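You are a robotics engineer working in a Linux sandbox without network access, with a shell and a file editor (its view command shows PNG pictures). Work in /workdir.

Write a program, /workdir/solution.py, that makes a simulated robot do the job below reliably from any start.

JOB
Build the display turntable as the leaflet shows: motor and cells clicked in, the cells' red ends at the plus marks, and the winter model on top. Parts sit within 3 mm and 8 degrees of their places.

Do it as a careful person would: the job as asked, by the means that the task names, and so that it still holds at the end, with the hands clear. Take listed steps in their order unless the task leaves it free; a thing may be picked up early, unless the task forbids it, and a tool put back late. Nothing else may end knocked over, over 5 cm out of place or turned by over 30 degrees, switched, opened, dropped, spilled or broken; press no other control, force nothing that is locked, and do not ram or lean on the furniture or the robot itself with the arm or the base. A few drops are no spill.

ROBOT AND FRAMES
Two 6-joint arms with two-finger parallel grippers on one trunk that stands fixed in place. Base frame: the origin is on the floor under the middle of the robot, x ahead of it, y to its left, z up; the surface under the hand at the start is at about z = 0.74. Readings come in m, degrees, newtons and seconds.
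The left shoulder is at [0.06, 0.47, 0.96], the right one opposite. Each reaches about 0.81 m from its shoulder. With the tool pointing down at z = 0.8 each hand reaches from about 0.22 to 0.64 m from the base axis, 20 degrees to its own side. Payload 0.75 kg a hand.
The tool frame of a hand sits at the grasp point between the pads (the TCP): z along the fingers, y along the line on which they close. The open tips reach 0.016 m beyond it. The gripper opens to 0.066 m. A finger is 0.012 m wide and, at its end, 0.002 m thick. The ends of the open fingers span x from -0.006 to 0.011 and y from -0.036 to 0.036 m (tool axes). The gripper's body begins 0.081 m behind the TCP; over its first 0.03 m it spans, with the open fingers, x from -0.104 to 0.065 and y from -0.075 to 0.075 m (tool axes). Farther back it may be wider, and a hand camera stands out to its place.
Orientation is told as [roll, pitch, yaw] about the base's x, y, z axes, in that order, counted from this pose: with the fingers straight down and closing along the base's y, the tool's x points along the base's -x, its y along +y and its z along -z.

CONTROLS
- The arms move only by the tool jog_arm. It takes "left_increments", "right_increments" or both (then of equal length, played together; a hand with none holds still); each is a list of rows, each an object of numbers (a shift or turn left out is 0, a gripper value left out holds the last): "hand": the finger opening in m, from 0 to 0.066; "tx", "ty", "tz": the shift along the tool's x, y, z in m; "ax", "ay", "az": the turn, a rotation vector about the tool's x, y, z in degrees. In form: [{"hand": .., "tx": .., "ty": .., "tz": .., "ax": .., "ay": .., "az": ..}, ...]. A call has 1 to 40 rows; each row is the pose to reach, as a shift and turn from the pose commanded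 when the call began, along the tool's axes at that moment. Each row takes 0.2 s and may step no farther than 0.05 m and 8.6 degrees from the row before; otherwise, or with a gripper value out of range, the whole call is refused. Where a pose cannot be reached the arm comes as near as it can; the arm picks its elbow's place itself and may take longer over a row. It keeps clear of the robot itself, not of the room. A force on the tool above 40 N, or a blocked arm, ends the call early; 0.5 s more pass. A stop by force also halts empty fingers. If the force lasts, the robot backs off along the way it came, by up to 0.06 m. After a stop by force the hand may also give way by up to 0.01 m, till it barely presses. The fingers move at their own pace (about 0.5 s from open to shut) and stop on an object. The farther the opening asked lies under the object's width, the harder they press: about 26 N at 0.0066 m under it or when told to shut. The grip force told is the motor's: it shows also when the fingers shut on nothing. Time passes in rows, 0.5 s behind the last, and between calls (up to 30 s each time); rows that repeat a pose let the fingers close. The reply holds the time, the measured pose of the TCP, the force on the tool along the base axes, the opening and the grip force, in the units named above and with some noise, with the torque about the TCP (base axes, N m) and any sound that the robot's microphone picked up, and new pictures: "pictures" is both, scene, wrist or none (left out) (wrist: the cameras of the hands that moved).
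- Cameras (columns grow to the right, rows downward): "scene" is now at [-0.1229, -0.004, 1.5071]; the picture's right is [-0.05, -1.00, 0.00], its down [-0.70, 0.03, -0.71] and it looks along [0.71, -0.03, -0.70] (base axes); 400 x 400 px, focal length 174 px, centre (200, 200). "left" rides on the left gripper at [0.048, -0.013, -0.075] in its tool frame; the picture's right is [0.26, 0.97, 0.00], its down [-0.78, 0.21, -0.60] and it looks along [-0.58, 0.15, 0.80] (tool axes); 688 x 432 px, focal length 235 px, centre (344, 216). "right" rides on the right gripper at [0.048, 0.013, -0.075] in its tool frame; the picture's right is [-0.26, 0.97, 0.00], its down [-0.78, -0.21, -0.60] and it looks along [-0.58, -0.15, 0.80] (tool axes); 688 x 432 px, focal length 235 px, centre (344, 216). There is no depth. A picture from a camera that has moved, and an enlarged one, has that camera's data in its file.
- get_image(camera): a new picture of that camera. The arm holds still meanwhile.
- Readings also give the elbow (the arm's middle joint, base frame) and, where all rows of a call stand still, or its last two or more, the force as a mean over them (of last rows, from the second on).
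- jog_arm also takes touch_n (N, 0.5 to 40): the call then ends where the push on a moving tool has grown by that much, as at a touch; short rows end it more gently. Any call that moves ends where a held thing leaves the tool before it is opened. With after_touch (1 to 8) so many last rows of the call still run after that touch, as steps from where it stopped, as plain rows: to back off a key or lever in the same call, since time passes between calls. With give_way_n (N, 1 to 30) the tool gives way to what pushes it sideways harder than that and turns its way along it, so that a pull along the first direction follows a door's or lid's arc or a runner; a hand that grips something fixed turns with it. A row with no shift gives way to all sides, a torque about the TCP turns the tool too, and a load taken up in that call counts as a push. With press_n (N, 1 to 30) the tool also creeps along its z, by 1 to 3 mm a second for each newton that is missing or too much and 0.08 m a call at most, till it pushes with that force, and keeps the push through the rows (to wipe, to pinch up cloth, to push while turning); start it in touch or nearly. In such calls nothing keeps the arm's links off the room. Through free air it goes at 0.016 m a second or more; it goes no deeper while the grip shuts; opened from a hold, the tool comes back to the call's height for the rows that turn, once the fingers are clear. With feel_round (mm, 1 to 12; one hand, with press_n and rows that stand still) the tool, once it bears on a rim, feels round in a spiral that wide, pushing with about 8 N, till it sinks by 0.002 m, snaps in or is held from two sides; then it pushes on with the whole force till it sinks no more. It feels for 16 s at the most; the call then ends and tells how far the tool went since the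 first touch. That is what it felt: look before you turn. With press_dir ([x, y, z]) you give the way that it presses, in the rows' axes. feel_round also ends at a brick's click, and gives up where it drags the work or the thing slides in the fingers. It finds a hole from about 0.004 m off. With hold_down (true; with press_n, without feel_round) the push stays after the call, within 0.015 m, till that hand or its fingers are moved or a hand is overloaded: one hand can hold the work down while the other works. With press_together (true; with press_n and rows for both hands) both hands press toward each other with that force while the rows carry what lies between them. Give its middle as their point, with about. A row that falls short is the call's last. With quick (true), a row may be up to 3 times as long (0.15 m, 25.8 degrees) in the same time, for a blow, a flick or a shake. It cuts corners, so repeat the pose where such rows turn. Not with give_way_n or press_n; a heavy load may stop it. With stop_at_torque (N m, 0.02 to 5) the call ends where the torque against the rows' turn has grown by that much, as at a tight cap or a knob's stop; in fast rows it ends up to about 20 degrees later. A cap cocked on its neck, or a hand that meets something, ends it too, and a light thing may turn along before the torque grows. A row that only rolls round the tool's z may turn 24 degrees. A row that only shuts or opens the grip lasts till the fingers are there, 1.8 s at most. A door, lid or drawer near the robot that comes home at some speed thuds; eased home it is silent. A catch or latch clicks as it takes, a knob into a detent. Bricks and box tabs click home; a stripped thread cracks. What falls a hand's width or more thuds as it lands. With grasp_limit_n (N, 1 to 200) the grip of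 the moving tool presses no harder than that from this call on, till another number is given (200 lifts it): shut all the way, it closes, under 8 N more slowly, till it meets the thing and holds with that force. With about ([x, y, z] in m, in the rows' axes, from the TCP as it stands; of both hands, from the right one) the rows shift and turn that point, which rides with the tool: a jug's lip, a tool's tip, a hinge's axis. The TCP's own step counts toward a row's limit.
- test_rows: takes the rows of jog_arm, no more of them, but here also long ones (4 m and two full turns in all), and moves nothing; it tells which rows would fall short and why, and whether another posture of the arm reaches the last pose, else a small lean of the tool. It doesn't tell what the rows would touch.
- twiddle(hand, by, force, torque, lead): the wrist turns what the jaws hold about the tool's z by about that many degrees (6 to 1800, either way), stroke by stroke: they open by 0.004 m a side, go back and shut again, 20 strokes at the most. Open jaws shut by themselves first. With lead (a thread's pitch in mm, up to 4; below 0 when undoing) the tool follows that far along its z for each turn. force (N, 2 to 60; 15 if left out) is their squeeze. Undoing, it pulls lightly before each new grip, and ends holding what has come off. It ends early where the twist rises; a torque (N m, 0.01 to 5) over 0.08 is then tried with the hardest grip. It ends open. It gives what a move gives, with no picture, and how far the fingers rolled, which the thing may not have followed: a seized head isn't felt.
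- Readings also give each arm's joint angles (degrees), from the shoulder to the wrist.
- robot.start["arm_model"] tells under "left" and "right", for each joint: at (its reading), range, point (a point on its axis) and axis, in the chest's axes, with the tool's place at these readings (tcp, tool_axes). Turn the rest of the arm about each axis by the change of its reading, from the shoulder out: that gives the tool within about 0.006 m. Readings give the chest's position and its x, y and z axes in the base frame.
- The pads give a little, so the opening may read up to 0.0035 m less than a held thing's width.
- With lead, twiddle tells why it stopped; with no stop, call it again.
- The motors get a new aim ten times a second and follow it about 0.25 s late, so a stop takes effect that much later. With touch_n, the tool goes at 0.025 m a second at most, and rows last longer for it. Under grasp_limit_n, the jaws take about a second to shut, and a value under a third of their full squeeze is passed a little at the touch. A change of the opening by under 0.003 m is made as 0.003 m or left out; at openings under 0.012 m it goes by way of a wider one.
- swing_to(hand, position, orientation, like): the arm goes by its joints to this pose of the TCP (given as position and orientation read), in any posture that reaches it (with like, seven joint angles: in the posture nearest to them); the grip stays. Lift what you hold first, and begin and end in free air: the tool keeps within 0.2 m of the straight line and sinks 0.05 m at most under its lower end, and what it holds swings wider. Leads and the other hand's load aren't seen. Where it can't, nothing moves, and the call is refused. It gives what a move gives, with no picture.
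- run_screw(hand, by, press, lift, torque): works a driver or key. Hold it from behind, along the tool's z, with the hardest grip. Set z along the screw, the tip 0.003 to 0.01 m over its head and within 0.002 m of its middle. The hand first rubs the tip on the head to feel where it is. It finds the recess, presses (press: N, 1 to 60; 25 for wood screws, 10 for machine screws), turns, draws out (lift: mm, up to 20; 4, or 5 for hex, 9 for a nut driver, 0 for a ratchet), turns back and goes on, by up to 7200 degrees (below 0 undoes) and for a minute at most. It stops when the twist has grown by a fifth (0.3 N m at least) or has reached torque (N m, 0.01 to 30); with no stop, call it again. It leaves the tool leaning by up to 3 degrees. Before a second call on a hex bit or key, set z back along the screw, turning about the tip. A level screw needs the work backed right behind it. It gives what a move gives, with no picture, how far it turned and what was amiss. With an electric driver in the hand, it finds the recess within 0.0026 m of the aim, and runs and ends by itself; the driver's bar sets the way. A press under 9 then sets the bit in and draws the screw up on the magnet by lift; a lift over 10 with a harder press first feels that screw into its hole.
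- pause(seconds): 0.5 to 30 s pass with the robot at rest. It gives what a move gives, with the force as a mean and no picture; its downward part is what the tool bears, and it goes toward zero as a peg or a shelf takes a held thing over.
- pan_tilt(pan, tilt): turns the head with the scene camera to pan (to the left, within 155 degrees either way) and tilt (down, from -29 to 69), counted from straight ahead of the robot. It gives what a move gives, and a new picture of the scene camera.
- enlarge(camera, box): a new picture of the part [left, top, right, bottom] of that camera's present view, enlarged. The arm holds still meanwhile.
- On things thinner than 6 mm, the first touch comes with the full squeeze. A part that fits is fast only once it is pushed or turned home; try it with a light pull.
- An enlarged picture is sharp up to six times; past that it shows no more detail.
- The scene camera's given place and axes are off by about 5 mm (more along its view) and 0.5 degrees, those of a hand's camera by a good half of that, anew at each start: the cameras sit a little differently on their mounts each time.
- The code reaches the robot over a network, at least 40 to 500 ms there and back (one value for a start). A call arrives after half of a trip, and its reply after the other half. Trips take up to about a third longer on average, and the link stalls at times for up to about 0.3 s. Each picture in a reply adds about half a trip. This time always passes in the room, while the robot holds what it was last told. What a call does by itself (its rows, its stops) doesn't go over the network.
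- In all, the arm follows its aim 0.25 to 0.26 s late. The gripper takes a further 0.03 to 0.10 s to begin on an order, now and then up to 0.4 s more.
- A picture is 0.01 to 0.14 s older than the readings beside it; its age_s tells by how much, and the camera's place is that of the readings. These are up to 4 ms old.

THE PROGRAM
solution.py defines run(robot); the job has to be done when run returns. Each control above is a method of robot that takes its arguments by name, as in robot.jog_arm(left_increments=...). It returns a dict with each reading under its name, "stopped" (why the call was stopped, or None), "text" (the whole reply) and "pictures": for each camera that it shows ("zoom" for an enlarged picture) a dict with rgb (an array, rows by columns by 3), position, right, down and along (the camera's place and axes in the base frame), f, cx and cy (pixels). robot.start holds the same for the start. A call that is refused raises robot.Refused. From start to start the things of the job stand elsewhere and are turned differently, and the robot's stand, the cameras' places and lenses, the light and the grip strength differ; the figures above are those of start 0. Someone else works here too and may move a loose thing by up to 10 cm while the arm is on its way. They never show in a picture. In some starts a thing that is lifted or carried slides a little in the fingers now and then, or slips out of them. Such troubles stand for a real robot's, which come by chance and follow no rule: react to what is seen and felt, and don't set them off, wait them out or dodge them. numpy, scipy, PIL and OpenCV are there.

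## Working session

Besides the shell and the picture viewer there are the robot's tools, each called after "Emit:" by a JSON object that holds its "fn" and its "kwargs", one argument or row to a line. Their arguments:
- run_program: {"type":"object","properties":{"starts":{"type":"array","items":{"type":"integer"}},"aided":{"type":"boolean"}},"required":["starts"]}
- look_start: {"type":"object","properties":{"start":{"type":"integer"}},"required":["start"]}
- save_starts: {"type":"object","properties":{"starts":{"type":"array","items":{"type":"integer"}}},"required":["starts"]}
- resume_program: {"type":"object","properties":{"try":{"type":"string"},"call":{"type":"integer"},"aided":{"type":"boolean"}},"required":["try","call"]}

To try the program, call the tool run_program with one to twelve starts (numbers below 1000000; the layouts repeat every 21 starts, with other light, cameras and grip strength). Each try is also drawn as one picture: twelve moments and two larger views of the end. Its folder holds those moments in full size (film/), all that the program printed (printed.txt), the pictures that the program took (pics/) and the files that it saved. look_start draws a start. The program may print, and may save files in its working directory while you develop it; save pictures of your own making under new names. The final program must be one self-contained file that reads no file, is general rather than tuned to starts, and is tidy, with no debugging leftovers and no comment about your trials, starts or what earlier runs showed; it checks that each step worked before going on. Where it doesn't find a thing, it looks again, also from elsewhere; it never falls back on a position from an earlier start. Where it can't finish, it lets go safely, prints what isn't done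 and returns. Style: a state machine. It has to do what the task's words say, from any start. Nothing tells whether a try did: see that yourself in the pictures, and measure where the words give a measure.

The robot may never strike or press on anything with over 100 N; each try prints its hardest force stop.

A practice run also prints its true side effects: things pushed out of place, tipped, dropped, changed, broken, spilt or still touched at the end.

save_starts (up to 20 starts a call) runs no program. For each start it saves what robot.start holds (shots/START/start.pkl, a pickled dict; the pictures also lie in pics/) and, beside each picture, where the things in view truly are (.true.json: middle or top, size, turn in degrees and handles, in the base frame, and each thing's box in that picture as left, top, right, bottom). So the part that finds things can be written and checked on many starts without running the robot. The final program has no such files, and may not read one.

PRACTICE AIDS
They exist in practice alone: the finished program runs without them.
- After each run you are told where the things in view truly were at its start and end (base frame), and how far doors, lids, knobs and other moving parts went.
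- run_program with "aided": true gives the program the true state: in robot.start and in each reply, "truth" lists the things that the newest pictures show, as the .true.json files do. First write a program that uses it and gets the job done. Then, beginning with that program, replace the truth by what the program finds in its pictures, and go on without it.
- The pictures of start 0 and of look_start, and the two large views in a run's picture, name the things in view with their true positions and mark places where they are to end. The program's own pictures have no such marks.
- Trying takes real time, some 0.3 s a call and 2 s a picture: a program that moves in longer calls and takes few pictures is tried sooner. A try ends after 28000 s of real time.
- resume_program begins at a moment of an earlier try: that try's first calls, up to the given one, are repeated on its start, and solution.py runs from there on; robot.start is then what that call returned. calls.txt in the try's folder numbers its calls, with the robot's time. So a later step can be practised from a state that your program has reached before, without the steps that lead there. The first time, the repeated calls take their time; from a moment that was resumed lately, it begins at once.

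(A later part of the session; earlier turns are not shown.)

View /tmp/m.png

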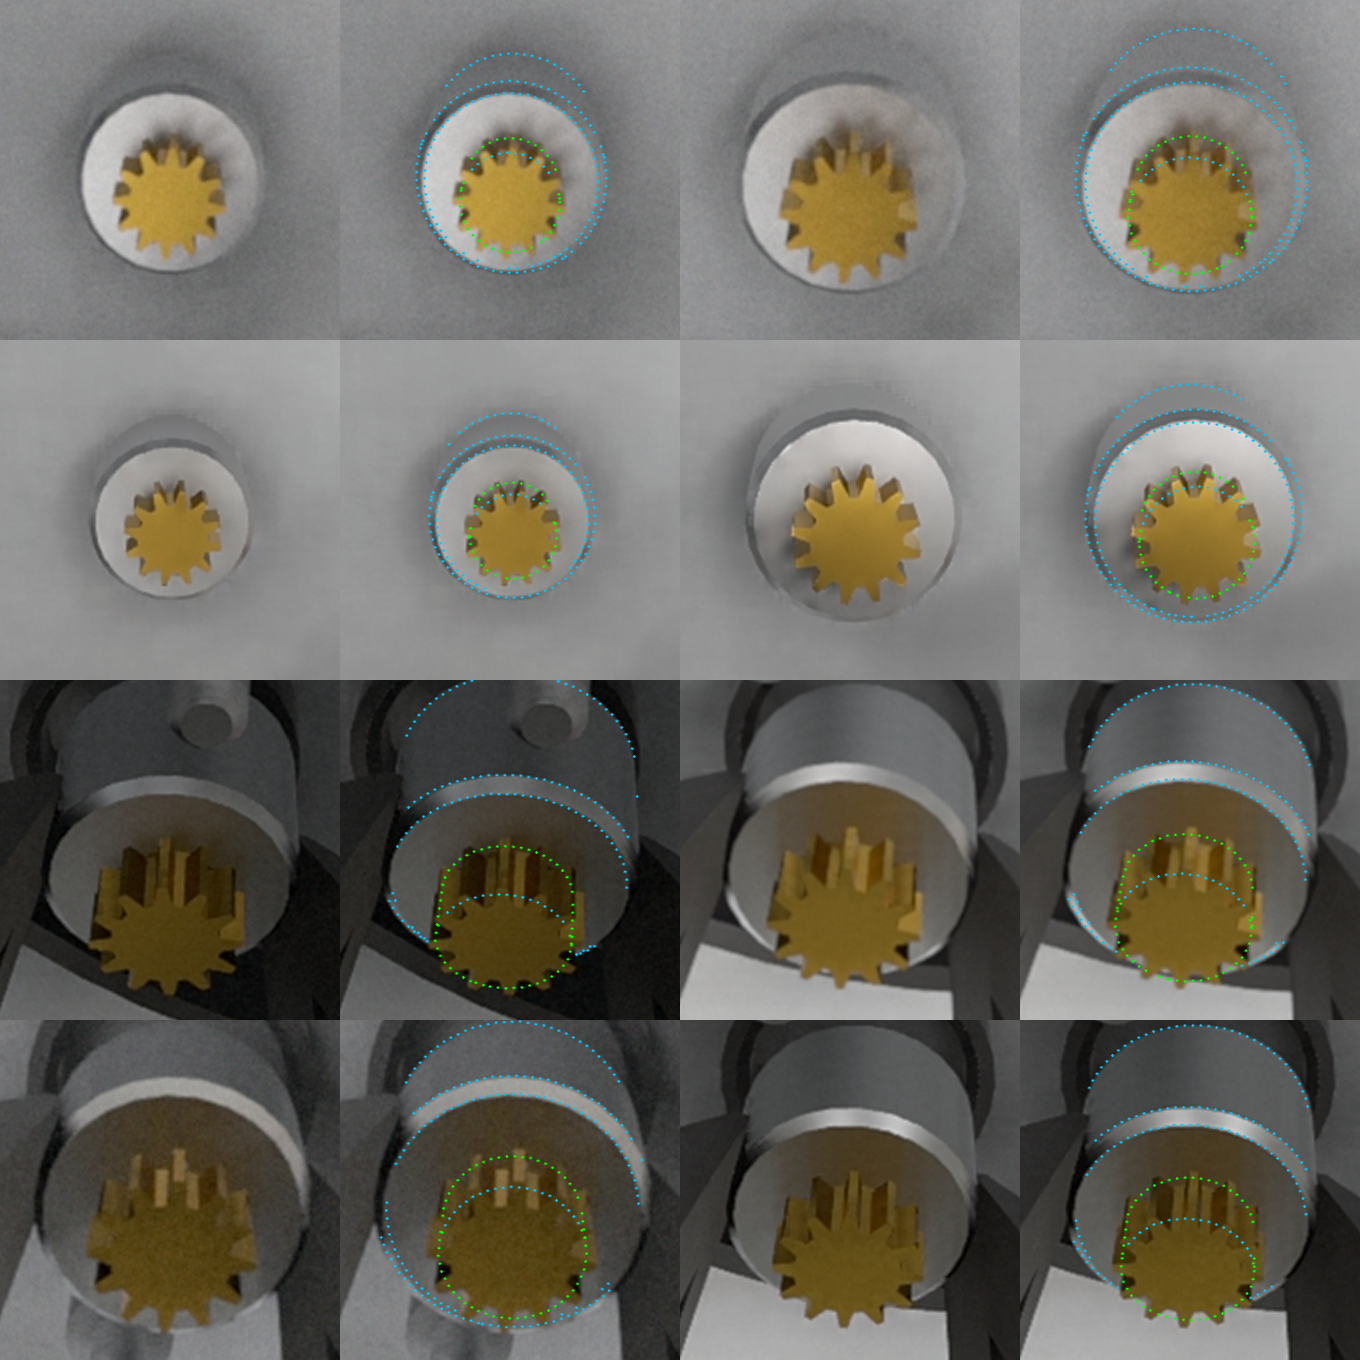

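```bash
cd /workdir; wc -l src/*.py dev/*.py; ls runs 2>/dev/null | tail -5; ls
```

```text
   102 src/a_geometry.py
   158 src/b_shapes.py
   260 src/c_vision.py
    84 src/c_vision2.py
   326 src/d_arm.py
   207 src/e_parts.py
   167 src/f_survey.py
   102 src/g_plan.py
   669 src/h_builder.py
    22 dev/aims.py
     6 dev/an12.py
    18 dev/an17.py
     6 dev/an17b.py
    50 dev/an7.py
    33 dev/an7b.py
    21 dev/ank.py
    37 dev/basemodel.py
    30 dev/dbg.py
    11 dev/drift.py
    28 dev/drop.py
    31 dev/dry.py
    28 dev/e1.py
    28 dev/e2.py
    28 dev/e3.py
    22 dev/e4.py
    19 dev/e5.py
    20 dev/e6.py
    74 dev/fitbase.py
    37 dev/fitfinger.py
    47 dev/fitgen.py
    24 dev/fitparts.py
    39 dev/fitsmall.py
    31 dev/kin.py
    24 dev/lay.py
    53 dev/lib0.py
     8 dev/lv.py
    24 dev/mktpl.py
    14 dev/mont.py
    13 dev/noise.py
    17 dev/ortho.py
    15 dev/plot.py
    32 dev/rs.py
    14 dev/sum.py
    21 dev/sv.py
    30 dev/t1.py
    22 dev/t10.py
    13 dev/t2.py
    18 dev/t3.py
    13 dev/t4.py
    11 dev/t5.py
     5 dev/t6.py
    14 dev/t7.py
    17 dev/t8.py
    13 dev/t9.py
    32 dev/tank.py
   125 dev/vis0.py
   101 dev/wrap.py
    86 dev/x1.py
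    16 dev/x1a.py
    18 dev/x2.py
    19 dev/x3.py
    69 dev/x4.py
    11 dev/x5.py
  3633 total
025_start306
025_start307
025_start308
025_start309
025_start310
dev
pics
runs
shots
solution.py
src
start0
```

```bash
cd /workdir; cat src/a_geometry.py src/b_shapes.py
```

```text
"""Builds the display turntable in the leaflet's order: cells, motor, gears, rollers, platter, model.

The scene camera finds the things, the hand cameras fit their shapes, and a state machine
fetches, seats and checks one part after the other.  Lengths are metres and angles radians,
except in the shapes, which are drawn in millimetres.
"""
import contextlib
import copy
import enum
import itertools
from dataclasses import dataclass, field, replace

import cv2
import numpy as np
from scipy import ndimage, optimize
from scipy.spatial import ConvexHull

MM, DEG = 1e-3, np.pi / 180
X, Y, Z = np.eye(3)
TOOL_DOWN = np.diag([-1., 1., -1.])


class Trouble(Exception):
    """A step did not work; the state machine decides what to do about it."""


BAD_DATA = ValueError, IndexError, cv2.error


# ---------------------------------------------------------------- geometry

def turn(vector):
    return cv2.Rodrigues(np.array(vector, float))[0]


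def turn_vector(rotation):
    return cv2.Rodrigues(np.ascontiguousarray(rotation))[0].ravel()


def frame(place=(0, 0, 0), rotation=np.eye(3)):
    pose = np.eye(4)
    pose[:3, :3], pose[:3, 3] = rotation, place
    return pose


def flat(x, y, z=0., yaw=0.):
    return frame((x, y, z), turn(Z * yaw))


def inverse(pose):
    return frame(-pose[:3, :3].T @ pose[:3, 3], pose[:3, :3].T)


def carry(pose, points):
    return np.asarray(points) @ pose[:3, :3].T + pose[:3, 3]


def nudged(pose, change):
    """The pose turned about its own origin by change[:3] and shifted by change[3:], in the outer axes."""
    return frame(pose[:3, 3] + change[3:6], turn(change[:3]) @ pose[:3, :3])


def shifted(pose, shift):
    return frame(pose[:3, 3] + shift, pose[:3, :3])


def difference(pose, origin):
    return np.r_[turn_vector(pose[:3, :3] @ origin[:3, :3].T), pose[:3, 3] - origin[:3, 3]]


def norm(vector):
    return np.linalg.norm(vector, axis=-1)


def unit(vector):
    return vector / np.maximum(norm(vector), 1e-12)[..., None]


def heading(vector):
    return np.arctan2(vector[1], vector[0])


def wrapped(angle):
    return (angle + np.pi) % (2 * np.pi) - np.pi


def between(a, b):
    """The shortest rotation vector that takes direction a to direction b."""
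    cross = np.cross(a, b)
    return unit(cross) * np.arctan2(norm(cross), a @ b)


def apart(pose, other):
    """The level distance between two poses."""
    return norm(pose[:2, 3] - other[:2, 3])


def spread(degrees, millimetres):
    """Standard deviations of a pose: three turns and three shifts."""
    return np.r_[np.broadcast_to(degrees, 3) * DEG, np.broadcast_to(millimetres, 3) * MM]


# ---------------------------------------------------------------- shapes

PAINTS = dict(table=(165, 165, 165), dark=(30, 30, 30), floor=(125, 125, 125), post=(85, 85, 85),
              steel=(120, 120, 120), bed=(55, 55, 55), finger=(25, 25, 25), red=(160, 45, 35),
              green=(40, 90, 55), pale=(85, 110, 95), orange=(170, 80, 30), yellow=(180, 140, 30),
              white=(190, 184, 170), brass=(120, 90, 20), felt=(125, 40, 48), bore=(85, 80, 70),
              winter=(150, 150, 150), hidden=(0, 0, 0))
PAINT = {name: index for index, name in enumerate(PAINTS)}
COLOURS = np.array(list(PAINTS.values()), float)
ALONG_X = frame(rotation=np.array([[0, 0, 1], [1, 0, 0], [0, 1, 0]]))


class Shape:
    """A closed surface of flat, painted faces."""

    def __init__(self):
        self.corners, self.faces, self.paints = [], [], []

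    def add(self, corners, faces, paints, pose):
        self.faces += [np.array(face) + len(self.corners) for face in faces]
        self.paints += [PAINT[paint] for paint in np.broadcast_to(paints, len(faces))]
        self.corners += list(carry(pose, np.array(corners) * MM))
        return self

    def lathe(self, profile, paints, pose=np.eye(4), sides=32):
        """Turns (radius, height) points about z: a solid if they begin on the axis, else a ring."""
        solid = profile[0][0] == 0
        paints = list(np.broadcast_to(paints, len(profile) - solid))
        rings = profile[1:-1] if solid else profile
        angles, grow = np.arange(sides) * 2 * np.pi / sides, 2 / (1 + np.cos(np.pi / sides))
        corners = [(r * grow * np.cos(a), r * grow * np.sin(a), z) for r, z in rings for a in angles]
        faces, painted = [], []
        for j in range(len(rings) - solid):
            low, high = j * sides, (j + 1) % len(rings) * sides
            faces += [(low + i, low + (i + 1) % sides, high + (i + 1) % sides, high + i) for i in range(sides)]
            painted += [paints[j + solid]] * sides
        if solid:
            faces += [range(sides - 1, -1, -1), range(len(corners) - sides, len(corners))]
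            painted += [paints[0], paints[-1]]
        return self.add(corners, faces, painted, pose)

    def prism(self, outline, low, high, paint, pose=np.eye(4)):
        n = len(outline)
        faces = [range(n - 1, -1, -1), range(n, 2 * n)] + [(i, (i + 1) % n, n + (i + 1) % n, n + i) for i in range(n)]
        return self.add([(x, y, z) for z in (low, high) for x, y in outline], faces, paint, pose)

    def hull(self, corners, paint, pose=np.eye(4)):
        corners = np.array(corners, float)
        hull = ConvexHull(corners)
        faces = [face if np.cross(*np.diff(corners[face], axis=0)) @ plane[:3] > 0 else face[::-1]
                 for face, plane in zip(hull.simplices, hull.equations)]
        return self.add(corners, faces, paint, pose)

    def done(self):
        self.corners, self.paints = np.array(self.corners), np.array(self.paints)
        loops = [(face, np.roll(face, -1)) for face in self.faces]
        self.normals = unit(np.array([np.cross(self.corners[a], self.corners[b]).sum(0) for a, b in loops]))
        self.anchors = self.corners[[face[0] for face in self.faces]]
        owner = {edge: index for index, loop in enumerate(loops) for edge in zip(*loop)}
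        self.edges = np.array([(a, b, index, owner[b, a]) for (a, b), index in owner.items() if a < b])
        return self


def oblong(x, y):
    return [(-x, -y), (x, -y), (x, y), (-x, y)]


def spot(x, y, z=0., degrees=0.):
    return flat(x * MM, y * MM, z * MM, degrees * DEG)


FLOOR = 8 * MM
POST, RING, BAYS, FORKS = (-33.23, 33.23), (-57.23, 33.23), (-30, -60), (90, 210, 330)


def base_shape():
    """Origin: on the floor plate under the spindle; +x toward the plus marks, -y toward the switch."""
    shape = Shape().lathe([(0, -8), (89, -8), (89, 0), (0, 0)], 'floor', sides=48)
    shape.lathe([(92, 0), (92, 13.9), (88, 13.9), (88, 0)], 'dark', sides=96)
    for place, radius, top in (((0, 0), 4, 50), (POST, 3, 33)):
        shape.lathe([(0, 0), (2 * radius, 0), (2 * radius, 18), (0, 18)], ['post', 'post', 'floor'], spot(*place))
        shape.lathe([(0, 18), (radius, 18), (radius, top - 2.3), (radius - 1.15, top), (0, top)], 'steel', spot(*place), 20)
    shape.lathe([(15.45, 0), (15.45, 6.9), (13.7, 6.9), (12.33, 5.5), (12.33, 0)], 'dark', spot(*RING))
    half = [(6.45, 0), (6.45, 30.85), (4.6, 30.85), (2.9, 28.4), (2.9, 24.35)]
    for degrees, (low, high) in itertools.product(FORKS, ((63.1, 66.35), (77.7, 81))):
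        shape.prism(half + [(-y, z) for y, z in half[::-1]], low, high, 'dark', spot(0, 0, 0, degrees) @ ALONG_X)
    for y in BAYS:
        shape.prism(oblong(25.2, 4.05), 0, 1.2, 'bed', spot(0, y))
        for degrees, x in itertools.product((0, 180), (-18, 18)):
            clip = [(7.65, 0), (10.55, 0), (10.55, 10.7), (9.1, 10.7), (7.65, 8.7)]
            shape.prism(clip, x - 2.9, x + 2.9, 'dark', spot(0, y, 0, degrees) @ ALONG_X)
        for degrees in (90, 270):
            contact = [(25.75, 0), (26.65, 0), (26.65, 11), (28.7, 13.8), (27.8, 14.3), (25.75, 11)]
            shape.prism(contact, -5.8, 5.8, 'steel', spot(0, y, 0, degrees) @ ALONG_X)
        shape.prism(oblong(6.5, 1.58), 0, .15, 'red', spot(38, y)).prism(oblong(1.58, 6.5), 0, .15, 'red', spot(38, y))
        shape.prism(oblong(6.5, 1.58), 0, .15, 'bed', spot(-38, y))
    return shape.prism(oblong(8.8, 2), 2.2, 9.5, 'red', spot(0, -92.4)).done()


def cell_shape():
    """Along x, the red end at +x."""
    profile = [(0, -25), (6.4, -25), (7, -24.4), (7, 9), (7, 23), (6.4, 23.6), (2.6, 23.6), (2.6, 25), (0, 25)]
    return Shape().lathe(profile, ['pale', 'green', 'green', 'red', 'red', 'red', 'steel', 'steel'], ALONG_X, 24).done()


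def roller_shape():
    half = [(0, 9.5), (2.5, 9.5), (2.5, 5), (7.6, 5), (9, 3.6)]
    paints = ['steel'] * 2 + ['orange'] * 5 + ['steel'] * 2
    return Shape().lathe([(r, -x) for r, x in half] + half[::-1], paints, ALONG_X, 24).done()


def motor_shape():
    shape = Shape().lathe([(0, 0), (10.9, 0), (12, 1.1), (12, 15.9), (10.9, 17), (0, 17)], 'steel')
    return shape.lathe([(0, 18), (6, 18), (6, 24), (0, 24)], 'brass', sides=24).done()


def gear_shape(radius, hub, bore, paint):
    """The disc's radius is taken halfway up the teeth."""
    profile = [(radius, 0), (radius, 5.3), (hub, 5.3), (hub, 13), (bore, 13), (bore, 0)]
    return Shape().lathe(profile, [paint] * 4 + ['bore', paint], sides=40).done()


def platter_shape():
    shape = Shape().lathe([(0, 0), (91, 0), (91, 21), (87, 21), (0, 21)], ['dark'] * 3 + ['felt'], sides=96)
    return shape.lathe([(0, 21), (18, 21), (18, 35), (16, 37), (0, 37)], 'dark').done()


def model_shape():
    """Origin: under the middle of the mount; the gun points along -y."""
    shape = Shape().lathe([(0, 0), (25, 0), (25, 20), (0, 20)], 'yellow').prism(oblong(23.5, 46), 20, 26, 'dark')
    hull = [(25, -40, 26), (25, 49, 26), (25, 49, 39.5), (25, -25, 39.5), (25, -40, 36), (15, -50, 33), (15, -50, 26)]
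    turret = [(16, -11, 39.5), (7, -22, 39.5), (16, 22, 39.5), (14.5, -10, 51), (6, -21, 51), (14.5, 20, 51)]
    for piece in (hull, turret, [(1.5, y, z) for y in (-83, -21) for z in (44.5, 47)]):
        shape.hull(piece + [(-x, y, z) for x, y, z in piece], 'winter')
    return shape.done()


def fingertips_shape(gap):
    """In the grip frame: the origin lies between the ends of the fingers, which point along z."""
    finger = [(x, y, 0) for x in (-5, 5) for y in (-.13, 1.5)]
    finger += [(-20.8, 4.35, -45), (14.1, 4.35, -45), (14.1, 21.7, -45), (-20.8, 14.2, -45)]
    shape = Shape()
    for side in (1, -1):
        shape.hull(np.array(finger) * (1, side, 1), 'finger', frame(Y * side * gap / 2))
    shape.done().paints[shape.normals[:, 2] < -.9] = PAINT['hidden']
    return shape


def hand_shape(gap):
    """All that the hand hides from its own camera, in the grip frame."""
    finger = [(x, y, 0) for x in (-5, 5) for y in (-.13, 1.5)] + [(-33, 7.5, -78), (16, 5, -52), (16, 25.5, -52), (-33, 30, -78)]
    root = [(x, y, z) for x, z in ((14, -49), (25, -60), (25, -75), (-33, -78)) for y in (7, 38)]
    shape = Shape().prism(oblong(28, 62), -88, -76, 'hidden', spot(-10, 0))
    for side, piece in itertools.product((1, -1), (finger, root)):
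        shape.hull(np.array(piece) * (1, side, 1), 'hidden', frame(Y * side * gap / 2))
    return shape.done()
```

```bash
cd /workdir; cat src/c_vision.py src/c_vision2.py
```

```text
# ---------------------------------------------------------------- pictures

def camera_pose(picture):
    left, _, right = np.linalg.svd(np.array([picture['right'], picture['down'], picture['along']], float).T)
    return frame(picture['position'], left @ right)


def grey_gains(rgb):
    """Channel gains that make the table, which fills most of the picture, neutral."""
    pixels = cv2.blur(rgb, (5, 5))[::4, ::4].reshape(-1, 3) + 1.
    level = pixels.mean(1)
    pixels = pixels[(level > .6 * np.median(level)) & (pixels.max(1) < 250)]
    return 1 / np.median(pixels / pixels.mean(1, keepdims=True), 0)


class View:
    """A colour-balanced picture and the pose of its camera."""

    def __init__(self, picture, pose, gains):
        self.image = picture['rgb'].astype(np.float32) * gains.astype(np.float32)
        self.f, self.centre = picture['f'], np.array([picture['cx'], picture['cy']]) - .5
        self.size = np.array(self.image.shape[1::-1])
        self.pose, self.screens, self.blurs = pose, [], {}

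    def blurred(self, sigma):
        sigma = round(max(.7, sigma) * 2) / 2 + .2
        if sigma not in self.blurs:
            self.blurs[sigma] = cv2.GaussianBlur(self.image, (0, 0), sigma) * max(1, sigma / 1.2)
        return self.blurs[sigma]

    def pixels(self, points):
        """Of points in the camera's axes."""
        return points[..., :2] / np.maximum(points[..., 2:], 1e-3) * self.f + self.centre

    def project(self, points):
        return self.pixels(carry(inverse(self.pose), points))

    def on_level(self, pixel, height):
        ray = self.pose[:3, :3] @ np.r_[(pixel - self.centre) / self.f, 1]
        return self.pose[:3, 3] + ray * (height - self.pose[2, 3]) / ray[2]

    def scale(self, point):
        """Pixels a metre at that point."""
        return self.f / max(carry(inverse(self.pose), point)[2], .02)

    def inside(self, pixels, margin=0):
        return ((pixels > margin) & (pixels < self.size - 1 - margin)).all(-1)

    def around(self, point, radius):
        """The part of the picture near a point."""
        half = radius * self.scale(point)
        low = np.clip(self.project(point) - half, 0, self.size - 9).astype(int)
        high = np.clip(self.project(point) + half, low + 9, self.size).astype(int)
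        part = copy.copy(self)
        part.image, part.centre, part.size, part.blurs = self.image[low[1]:high[1], low[0]:high[0]], self.centre - low, high - low, {}
        return part


def overhead(eye, level, corner, size):
    """An empty view straight down from the eye; on the level a pixel is a millimetre, and the first lies at the corner."""
    picture = dict(rgb=np.zeros(size[::-1] + (3,)), f=(eye[2] - level) / MM,
                   cx=(eye[0] - corner[0]) / MM + .5, cy=(corner[1] - eye[1]) / MM + .5)
    return View(picture, frame(eye, turn(X * np.pi)), np.ones(3))


def sample(image, pixels):
    pixels = pixels.astype(np.float32)
    return cv2.remap(image, pixels[..., 0], pixels[..., 1], cv2.INTER_LINEAR, borderMode=cv2.BORDER_REPLICATE)


class Drawing:
    """What a view should show: for each pixel the inverse depth, the paint and whose surface it is."""

    def __init__(self, view, bodies):
        self.view, size = view, view.size[::-1]
        self.nearness, self.paint, self.owner = np.zeros(size, np.float32), np.zeros(size, np.int8), np.zeros(size, np.int8)
        for shape, pose in view.screens:
            self.draw(shape, pose, 0)
        for shape, pose in bodies:
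            self.draw(shape, inverse(view.pose) @ pose, 0)

    def including(self, shape, pose):
        other = copy.copy(self)
        other.nearness, other.paint, other.owner = self.nearness.copy(), self.paint.copy(), self.owner.copy()
        other.draw(shape, inverse(self.view.pose) @ pose, 1)
        return other

    def draw(self, shape, pose, owner):
        view = self.view
        corners, normals = carry(pose, shape.corners), shape.normals @ pose[:3, :3].T
        offsets = (normals * carry(pose, shape.anchors)).sum(1)
        pixels = np.clip(view.pixels(corners), -2e4, 2e4)
        xs, ys = (((np.arange(n) - c) / view.f).astype(np.float32) for n, c in zip(view.size, view.centre))
        for index in np.flatnonzero(offsets < -1e-5):
            face = shape.faces[index]
            outline, depths = pixels[face], corners[face, 2]
            x0, y0 = np.maximum(outline.min(0), 0).astype(int)
            x1, y1 = np.minimum(outline.max(0) + 2, view.size).astype(int)
            if x1 <= x0 or y1 <= y0 or depths.max() < .004:
                continue
            mask = np.zeros((y1 - y0, x1 - x0), np.uint8)
            cv2.fillPoly(mask, [np.round((outline - (x0, y0)) * 16).astype(np.int32)], 1, shift=4)
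            a, b, c = normals[index] / offsets[index]
            nearness = np.clip(a * xs[x0:x1] + b * ys[y0:y1, None] + c, 1 / depths.max(), 1 / max(depths.min(), .004))
            window = np.s_[y0:y1, x0:x1]
            mask = (mask > 0) & (nearness > self.nearness[window])
            self.nearness[window][mask] = nearness[mask]
            self.paint[window][mask], self.owner[window][mask] = shape.paints[index], owner


def heights(bodies, level, corner, size):
    """The top of the bodies over the level, on the grid of an overhead view; also that view."""
    view = overhead(np.r_[corner + np.array(size) * (MM / 2, -MM / 2), level + 200], level, corner, size)
    return np.maximum(200 - 1 / np.maximum(Drawing(view, bodies).nearness, 1 / 200), 0), view


def contrast_table():
    """For each pair of paints: the colour direction of the step between them, and whether its sign is known."""
    level = COLOURS.mean(1)
    hue = COLOURS - level[:, None]
    step, vivid = hue[None] - hue[:, None], norm(hue) > 25
    coloured = (vivid[None] | vivid[:, None]) & (norm(step) > 20)
    ratio = np.log((level[None] + 1) / (level[:, None] + 1))
    ratio[PAINT['steel']] *= .6
    ratio[:, PAINT['steel']] *= .6
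    shaded = ~coloured & (np.abs(ratio) > .6)
    tinted = ~coloured & ~shaded & (norm(step) > 10)
    direction = np.ones(step.shape) / 3 ** .5
    direction[shaded] *= np.sign(ratio[shaded])[:, None]
    direction[coloured], direction[tinted] = unit(step[coloured]), 3 * unit(step[tinted])
    return direction, coloured | shaded | tinted


STEP_COLOUR, STEP_SIGNED = contrast_table()


class Outline:
    """Points on the visible edges of a shape, with the way across each edge and its expected colour step."""

    def __init__(self, backdrop, shape, pose, creases=False, spacing=3.):
        view, drawing = backdrop.view, backdrop.including(shape, pose)
        pose = inverse(view.pose) @ pose
        corners = carry(pose, shape.corners)
        facing = ((shape.normals @ pose[:3, :3].T) * carry(pose, shape.anchors)).sum(1) < 0
        start, end, one, two = shape.edges.T
        border = (facing[one] != facing[two]) | facing[one] & (shape.paints[one] != shape.paints[two])
        if creases:
            border |= facing[one] & ((shape.normals[one] * shape.normals[two]).sum(1) < .8)
        start, end, one, two = shape.edges[border & (corners[start, 2] > .01) & (corners[end, 2] > .01)].T
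        runs = view.pixels(corners[end]) - view.pixels(corners[start])
        totals = np.r_[0, np.cumsum(np.minimum(norm(runs), 2000))]
        marks = np.arange(spacing / 2, totals[-1], spacing)
        edge = np.searchsorted(totals, marks) - 1
        share = ((marks - totals[edge]) / np.diff(totals)[edge])[:, None]
        points = shape.corners[start[edge]] * (1 - share) + shape.corners[end[edge]] * share
        pixels, depth = view.pixels(carry(pose, points)), carry(pose, points)[:, 2]
        across = unit(runs[edge]) @ [[0, 1], [-1, 0]]

        def beside(layer, distance):
            where = np.clip(np.round(pixels + distance * across).astype(int), 0, view.size - 1)
            return layer[where[:, 1], where[:, 0]]

        own = shape.paints[np.where(facing[one], one, two)[edge]]
        before, after = beside(drawing.paint, -1.6), beside(drawing.paint, 1.6)
        nearness = np.array([beside(drawing.nearness, -1.6), beside(drawing.nearness, 1.6)])
        slack = .5 * MM + 2.5 * depth / view.f
        keep = view.inside(pixels, 4) & (nearness.min(0) * (depth - slack) < 1) & (nearness.max(0) * (depth - 3 * slack) < 1)
        keep &= (before == own) & (beside(drawing.owner, -1.6) > 0) | (after == own) & (beside(drawing.owner, 1.6) > 0)
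        keep &= (before == beside(drawing.paint, -2.8)) & (after == beside(drawing.paint, 2.8))
        for distance in (-5, -1.6, 1.6, 5):
            keep &= beside(drawing.paint, distance) != PAINT['hidden']
        if not creases:
            keep &= STEP_SIGNED[before, after]
        self.view, self.points, self.pixels, self.across = view, points[keep], pixels[keep], across[keep]
        self.colour, self.signed = STEP_COLOUR[before, after][keep], STEP_SIGNED[before, after][keep]

    def measure(self, image, reach):
        """Finds each edge in the picture within reach pixels; sets self.found and self.weight."""
        steps = np.arange(-reach - 1.5, reach + 1.51, .5)
        line = self.pixels[:, None] + steps[:, None] * self.across[:, None]
        along = (self.across @ [[0, 1], [-1, 0]])[:, None]
        profile = (sum(sample(image, line + k * along) for k in (-1, 0, 1)) / 3 * self.colour[:, None]).sum(2)
        slope = profile[:, 2:] - profile[:, :-2]
        slope = np.where(self.signed[:, None], slope, np.abs(slope))
        left, middle, right, steps = slope[:, :-2], slope[:, 1:-1], slope[:, 2:], steps[2:-2]
        peaks = np.where((middle >= left) & (middle >= right), middle, 0)
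        best = np.arange(len(peaks)), np.argmax(peaks * np.exp(-.5 * (steps / reach) ** 2), 1)
        bend = np.minimum(left[best] - 2 * middle[best] + right[best], -1e-6)
        offset = steps[best[1]] + np.clip(.25 * (left[best] - right[best]) / bend, -.3, .3)
        self.found = self.pixels + offset[:, None] * self.across
        self.weight = np.clip((peaks[best] - 2) / 8, 0, 1) * np.where(self.signed, 1, .4)

    def misfit(self, pose):
        """The distances to the found edges in pixels, and their derivatives by a nudge of the pose."""
        view, world = self.view, carry(pose, self.points)
        seen = carry(inverse(view.pose), world)
        slope = np.c_[self.across, -(self.across * seen[:, :2]).sum(1) / seen[:, 2]] * view.f / seen[:, 2:]
        slope = slope @ view.pose[:3, :3].T
        return ((view.pixels(seen) - self.found) * self.across).sum(1), np.c_[np.cross(world - pose[:3, 3], slope), slope]


@dataclass
class Sighting:
    pose: np.ndarray
    score: float
    count: int = 0
    covariance: np.ndarray = None


def fit(backdrop, shape, pose, prior, deviation, blur=0., reaches=(8, 5, 3, 2.5), creases=False):
    """Moves the pose till the shape's edges lie on the picture's; the score is the share that then do."""
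    view = backdrop.view
    scale = view.scale(pose[:3, 3])
    sigma, stiffness = blur * scale, np.diag(1 / deviation ** 2)
    for reach in reaches:
        outline = Outline(backdrop, shape, pose, creases and reach < 6)
        if len(outline.points) < 12:
            return Sighting(pose, 0.)
        reach = round(max(reach, reach ** 2 * .04 * MM * scale) + sigma)
        outline.measure(view.blurred(sigma), reach)
        for _ in range(4):
            miss, slope = outline.misfit(pose)
            weight = outline.weight / (1 + (4 * miss / reach) ** 2) / max(1., sigma)
            covariance = np.linalg.inv(slope.T @ (slope * weight[:, None]) + stiffness)
            pose = nudged(pose, -covariance @ (slope.T @ (weight * miss) + stiffness @ difference(pose, prior)))
    good = (np.abs(outline.misfit(pose)[0]) < 1.2 + .5 * sigma) & (outline.weight > .15)
    worth = np.where(outline.signed, 1, .3)
    return Sighting(pose, good @ worth / worth.sum(), len(good), covariance)


def search(backdrop, shape, poses, radius, blur=0., level=True):
    """Slides the shape's outline over the picture for each pose; gives the best place, moved on its level."""
    view = backdrop.view
    scale = view.scale(poses[0][:3, 3])
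    stride = max(1, round(radius * scale / 16))
    image = view.blurred(max(blur * scale, stride, 1))
    slopes = np.concatenate([cv2.Sobel(image, cv2.CV_32F, *order) / 8 for order in ((1, 0), (0, 1))], 2)
    steps = np.arange(-round(radius * scale / stride), round(radius * scale / stride) + 1) * stride
    best = Sighting(poses[0], 0.)
    for pose in poses:
        outline = Outline(backdrop, shape, pose)
        if len(outline.points) < 10:
            continue
        some = np.s_[::len(outline.points) // 250 + 1]
        pixels, across, colour = np.round(outline.pixels[some]).astype(int), outline.across[some], outline.colour[some]
        columns = np.clip(pixels[:, 0, None, None] + steps, 0, view.size[0] - 1)
        rows = np.clip(pixels[:, 1, None, None] + steps[:, None], 0, view.size[1] - 1)
        local = slopes[rows, columns]
        dx, dy = (np.einsum('nijc,nc->nij', part, colour) for part in (local[..., :3], local[..., 3:]))
        cosine = (dx * across[:, 0, None, None] + dy * across[:, 1, None, None]) / (np.hypot(dx, dy) + 3)
        scores = (cosine * np.abs(cosine)).mean(0)
        row, column = np.unravel_index(scores.argmax(), scores.shape)
        if scores[row, column] > best.score:
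            shift = np.array([steps[column], steps[row]])
            place = view.on_level(view.project(pose[:3, 3]) + shift, pose[2, 3]) if level else \
                pose[:3, 3] + view.pose[:3, :2] @ shift / scale
            best = Sighting(frame(place, pose[:3, :3]), scores[row, column])
    return best




# The winter model seen from above, dark (0) to light (9), in 2 mm squares; the gun points to the left.
MODEL_LOOK = """
....620112567643546554323444334566666545566655544
.546641133467752445555322344444677778758788868877
.655454333346651124233210111332455677758678869999
.665555455554210010000000000000111333446545656777
5666777776763100112333444445443222234457744556665
6654556776641111125778877788877543333456743445566
4445556776512320157778777778878877545788854434666
2356667776423212576677788878888888656778864434666
4566666665431125777777788878888888655678854445666
4566554454320167887778788888888888644457853456667
4555432343211278888888877788888888644457854456678
5555333343245578888888888888888888543357833456678
6777777777667678888888888888888888643258843456666
6665653565455578888888888888888888654578853445566
5677742255233378888788777788888888656688854444567
5777763235322368886678788878888888646778854455677
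5677774346323346887878788888888888645789954555567
5577777776212544787888889888888888657889855545567
5555688887522554578888888889988888667899955555677
5666788888645766567888988899998877778899844544556
5546787888755546656677777778887767788999622443345
.434664466533321332222333222334455566654222333445
.634666556666654554343442432345788889635454459999
.665643346787666677773344877776889999549865469999
....656667777667789886566898887898998459998779999
"""


class Camouflage:
    """Finds the winter model, whose outline hardly shows against the table, by its markings."""
    COARSE, FINE = (2.2, 4.5), (1, 5)

    def __init__(self, shape):
        digits = np.array([list(row) for row in MODEL_LOOK.split()])
        grey = np.where(digits == '.', '5', digits).astype(np.float32)
        x, y = np.meshgrid(np.arange(-24, 25, 2) * MM, np.arange(-48, 49, 2) * MM, indexing='ij')
        tops, above = heights([(shape, np.eye(4))], 0., np.array([-.03, .06]), (60, 120))
        z = sample(tops, above.project(np.dstack([x, y, 0 * x])))
        self.shape, known = shape, (digits != '.') & (z > .02)
        self.points = np.dstack([x, y, z])[known]
        self.patterns = {band: self.band(grey, band, 1 / (2 * MM))[known] for band in (self.COARSE, self.FINE)}

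    @staticmethod
    def band(grey, band, scale):
        fine, coarse = (cv2.GaussianBlur(grey, (0, 0), size * MM * scale) for size in band)
        return fine - coarse

    def matcher(self, backdrop, pose, band):
        """A function that tells for poses near this one, each shifted in many ways, how well the markings agree."""
        view = backdrop.view
        image = self.band(np.log(view.image.mean(2) + 20), band, view.scale(pose[:3, 3] + Z * .04))
        hidden = (backdrop.paint == PAINT['hidden']).astype(np.float32)
        seen = carry(inverse(view.pose) @ pose, self.points)
        nearness = sample(backdrop.including(self.shape, pose).nearness, view.pixels(seen)[None])[0]
        some = nearness * (seen[:, 2] - 4 * MM) < 1 if band is self.FINE else np.s_[::3]
        points, pattern = self.points[some], self.patterns[band][some]

        def agreement(pose, shifts=np.zeros((1, 3))):
            pixels = view.project(carry(pose, points) + shifts[:, None])
            values = sample(image, pixels) * view.inside(pixels) * (1 - sample(hidden, pixels))
            used = (values != 0).mean(1)
            return values @ pattern / np.sqrt(((values ** 2).sum(1) + 1e-2) * (pattern @ pattern) * np.maximum(used, .8))
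        return agreement if len(points) > 100 else lambda pose, shifts=[0]: np.zeros(len(shifts))

    def search(self, backdrop, poses, radius):
        steps = np.arange(-radius, radius + MM, 3 * MM)
        shifts = np.array([(x, y, 0) for x in steps for y in steps])
        agreement = self.matcher(backdrop, poses[0], self.COARSE)
        scores = np.array([agreement(pose, shifts) for pose in poses])
        return [shifted(poses[index], shifts[scores[index].argmax()]) for index in np.argsort(-scores.max(1))[:4]]

    def fit(self, backdrop, pose, deviation):
        agreement, step = self.matcher(backdrop, pose, self.FINE), np.minimum(deviation, spread(2, 1.5))

        def cost(change):
            return .004 * ((change * step / deviation) ** 2).sum() - agreement(nudged(pose, change * step))[0]
        best = optimize.minimize(cost, np.zeros(6), method='Nelder-Mead',
                                 options=dict(initial_simplex=np.r_[np.zeros((1, 6)), np.eye(6)], xatol=.05, fatol=1e-3))
        pose = nudged(pose, best.x * step)
        return Sighting(pose, 1.3 * agreement(pose)[0], len(self.points))
```

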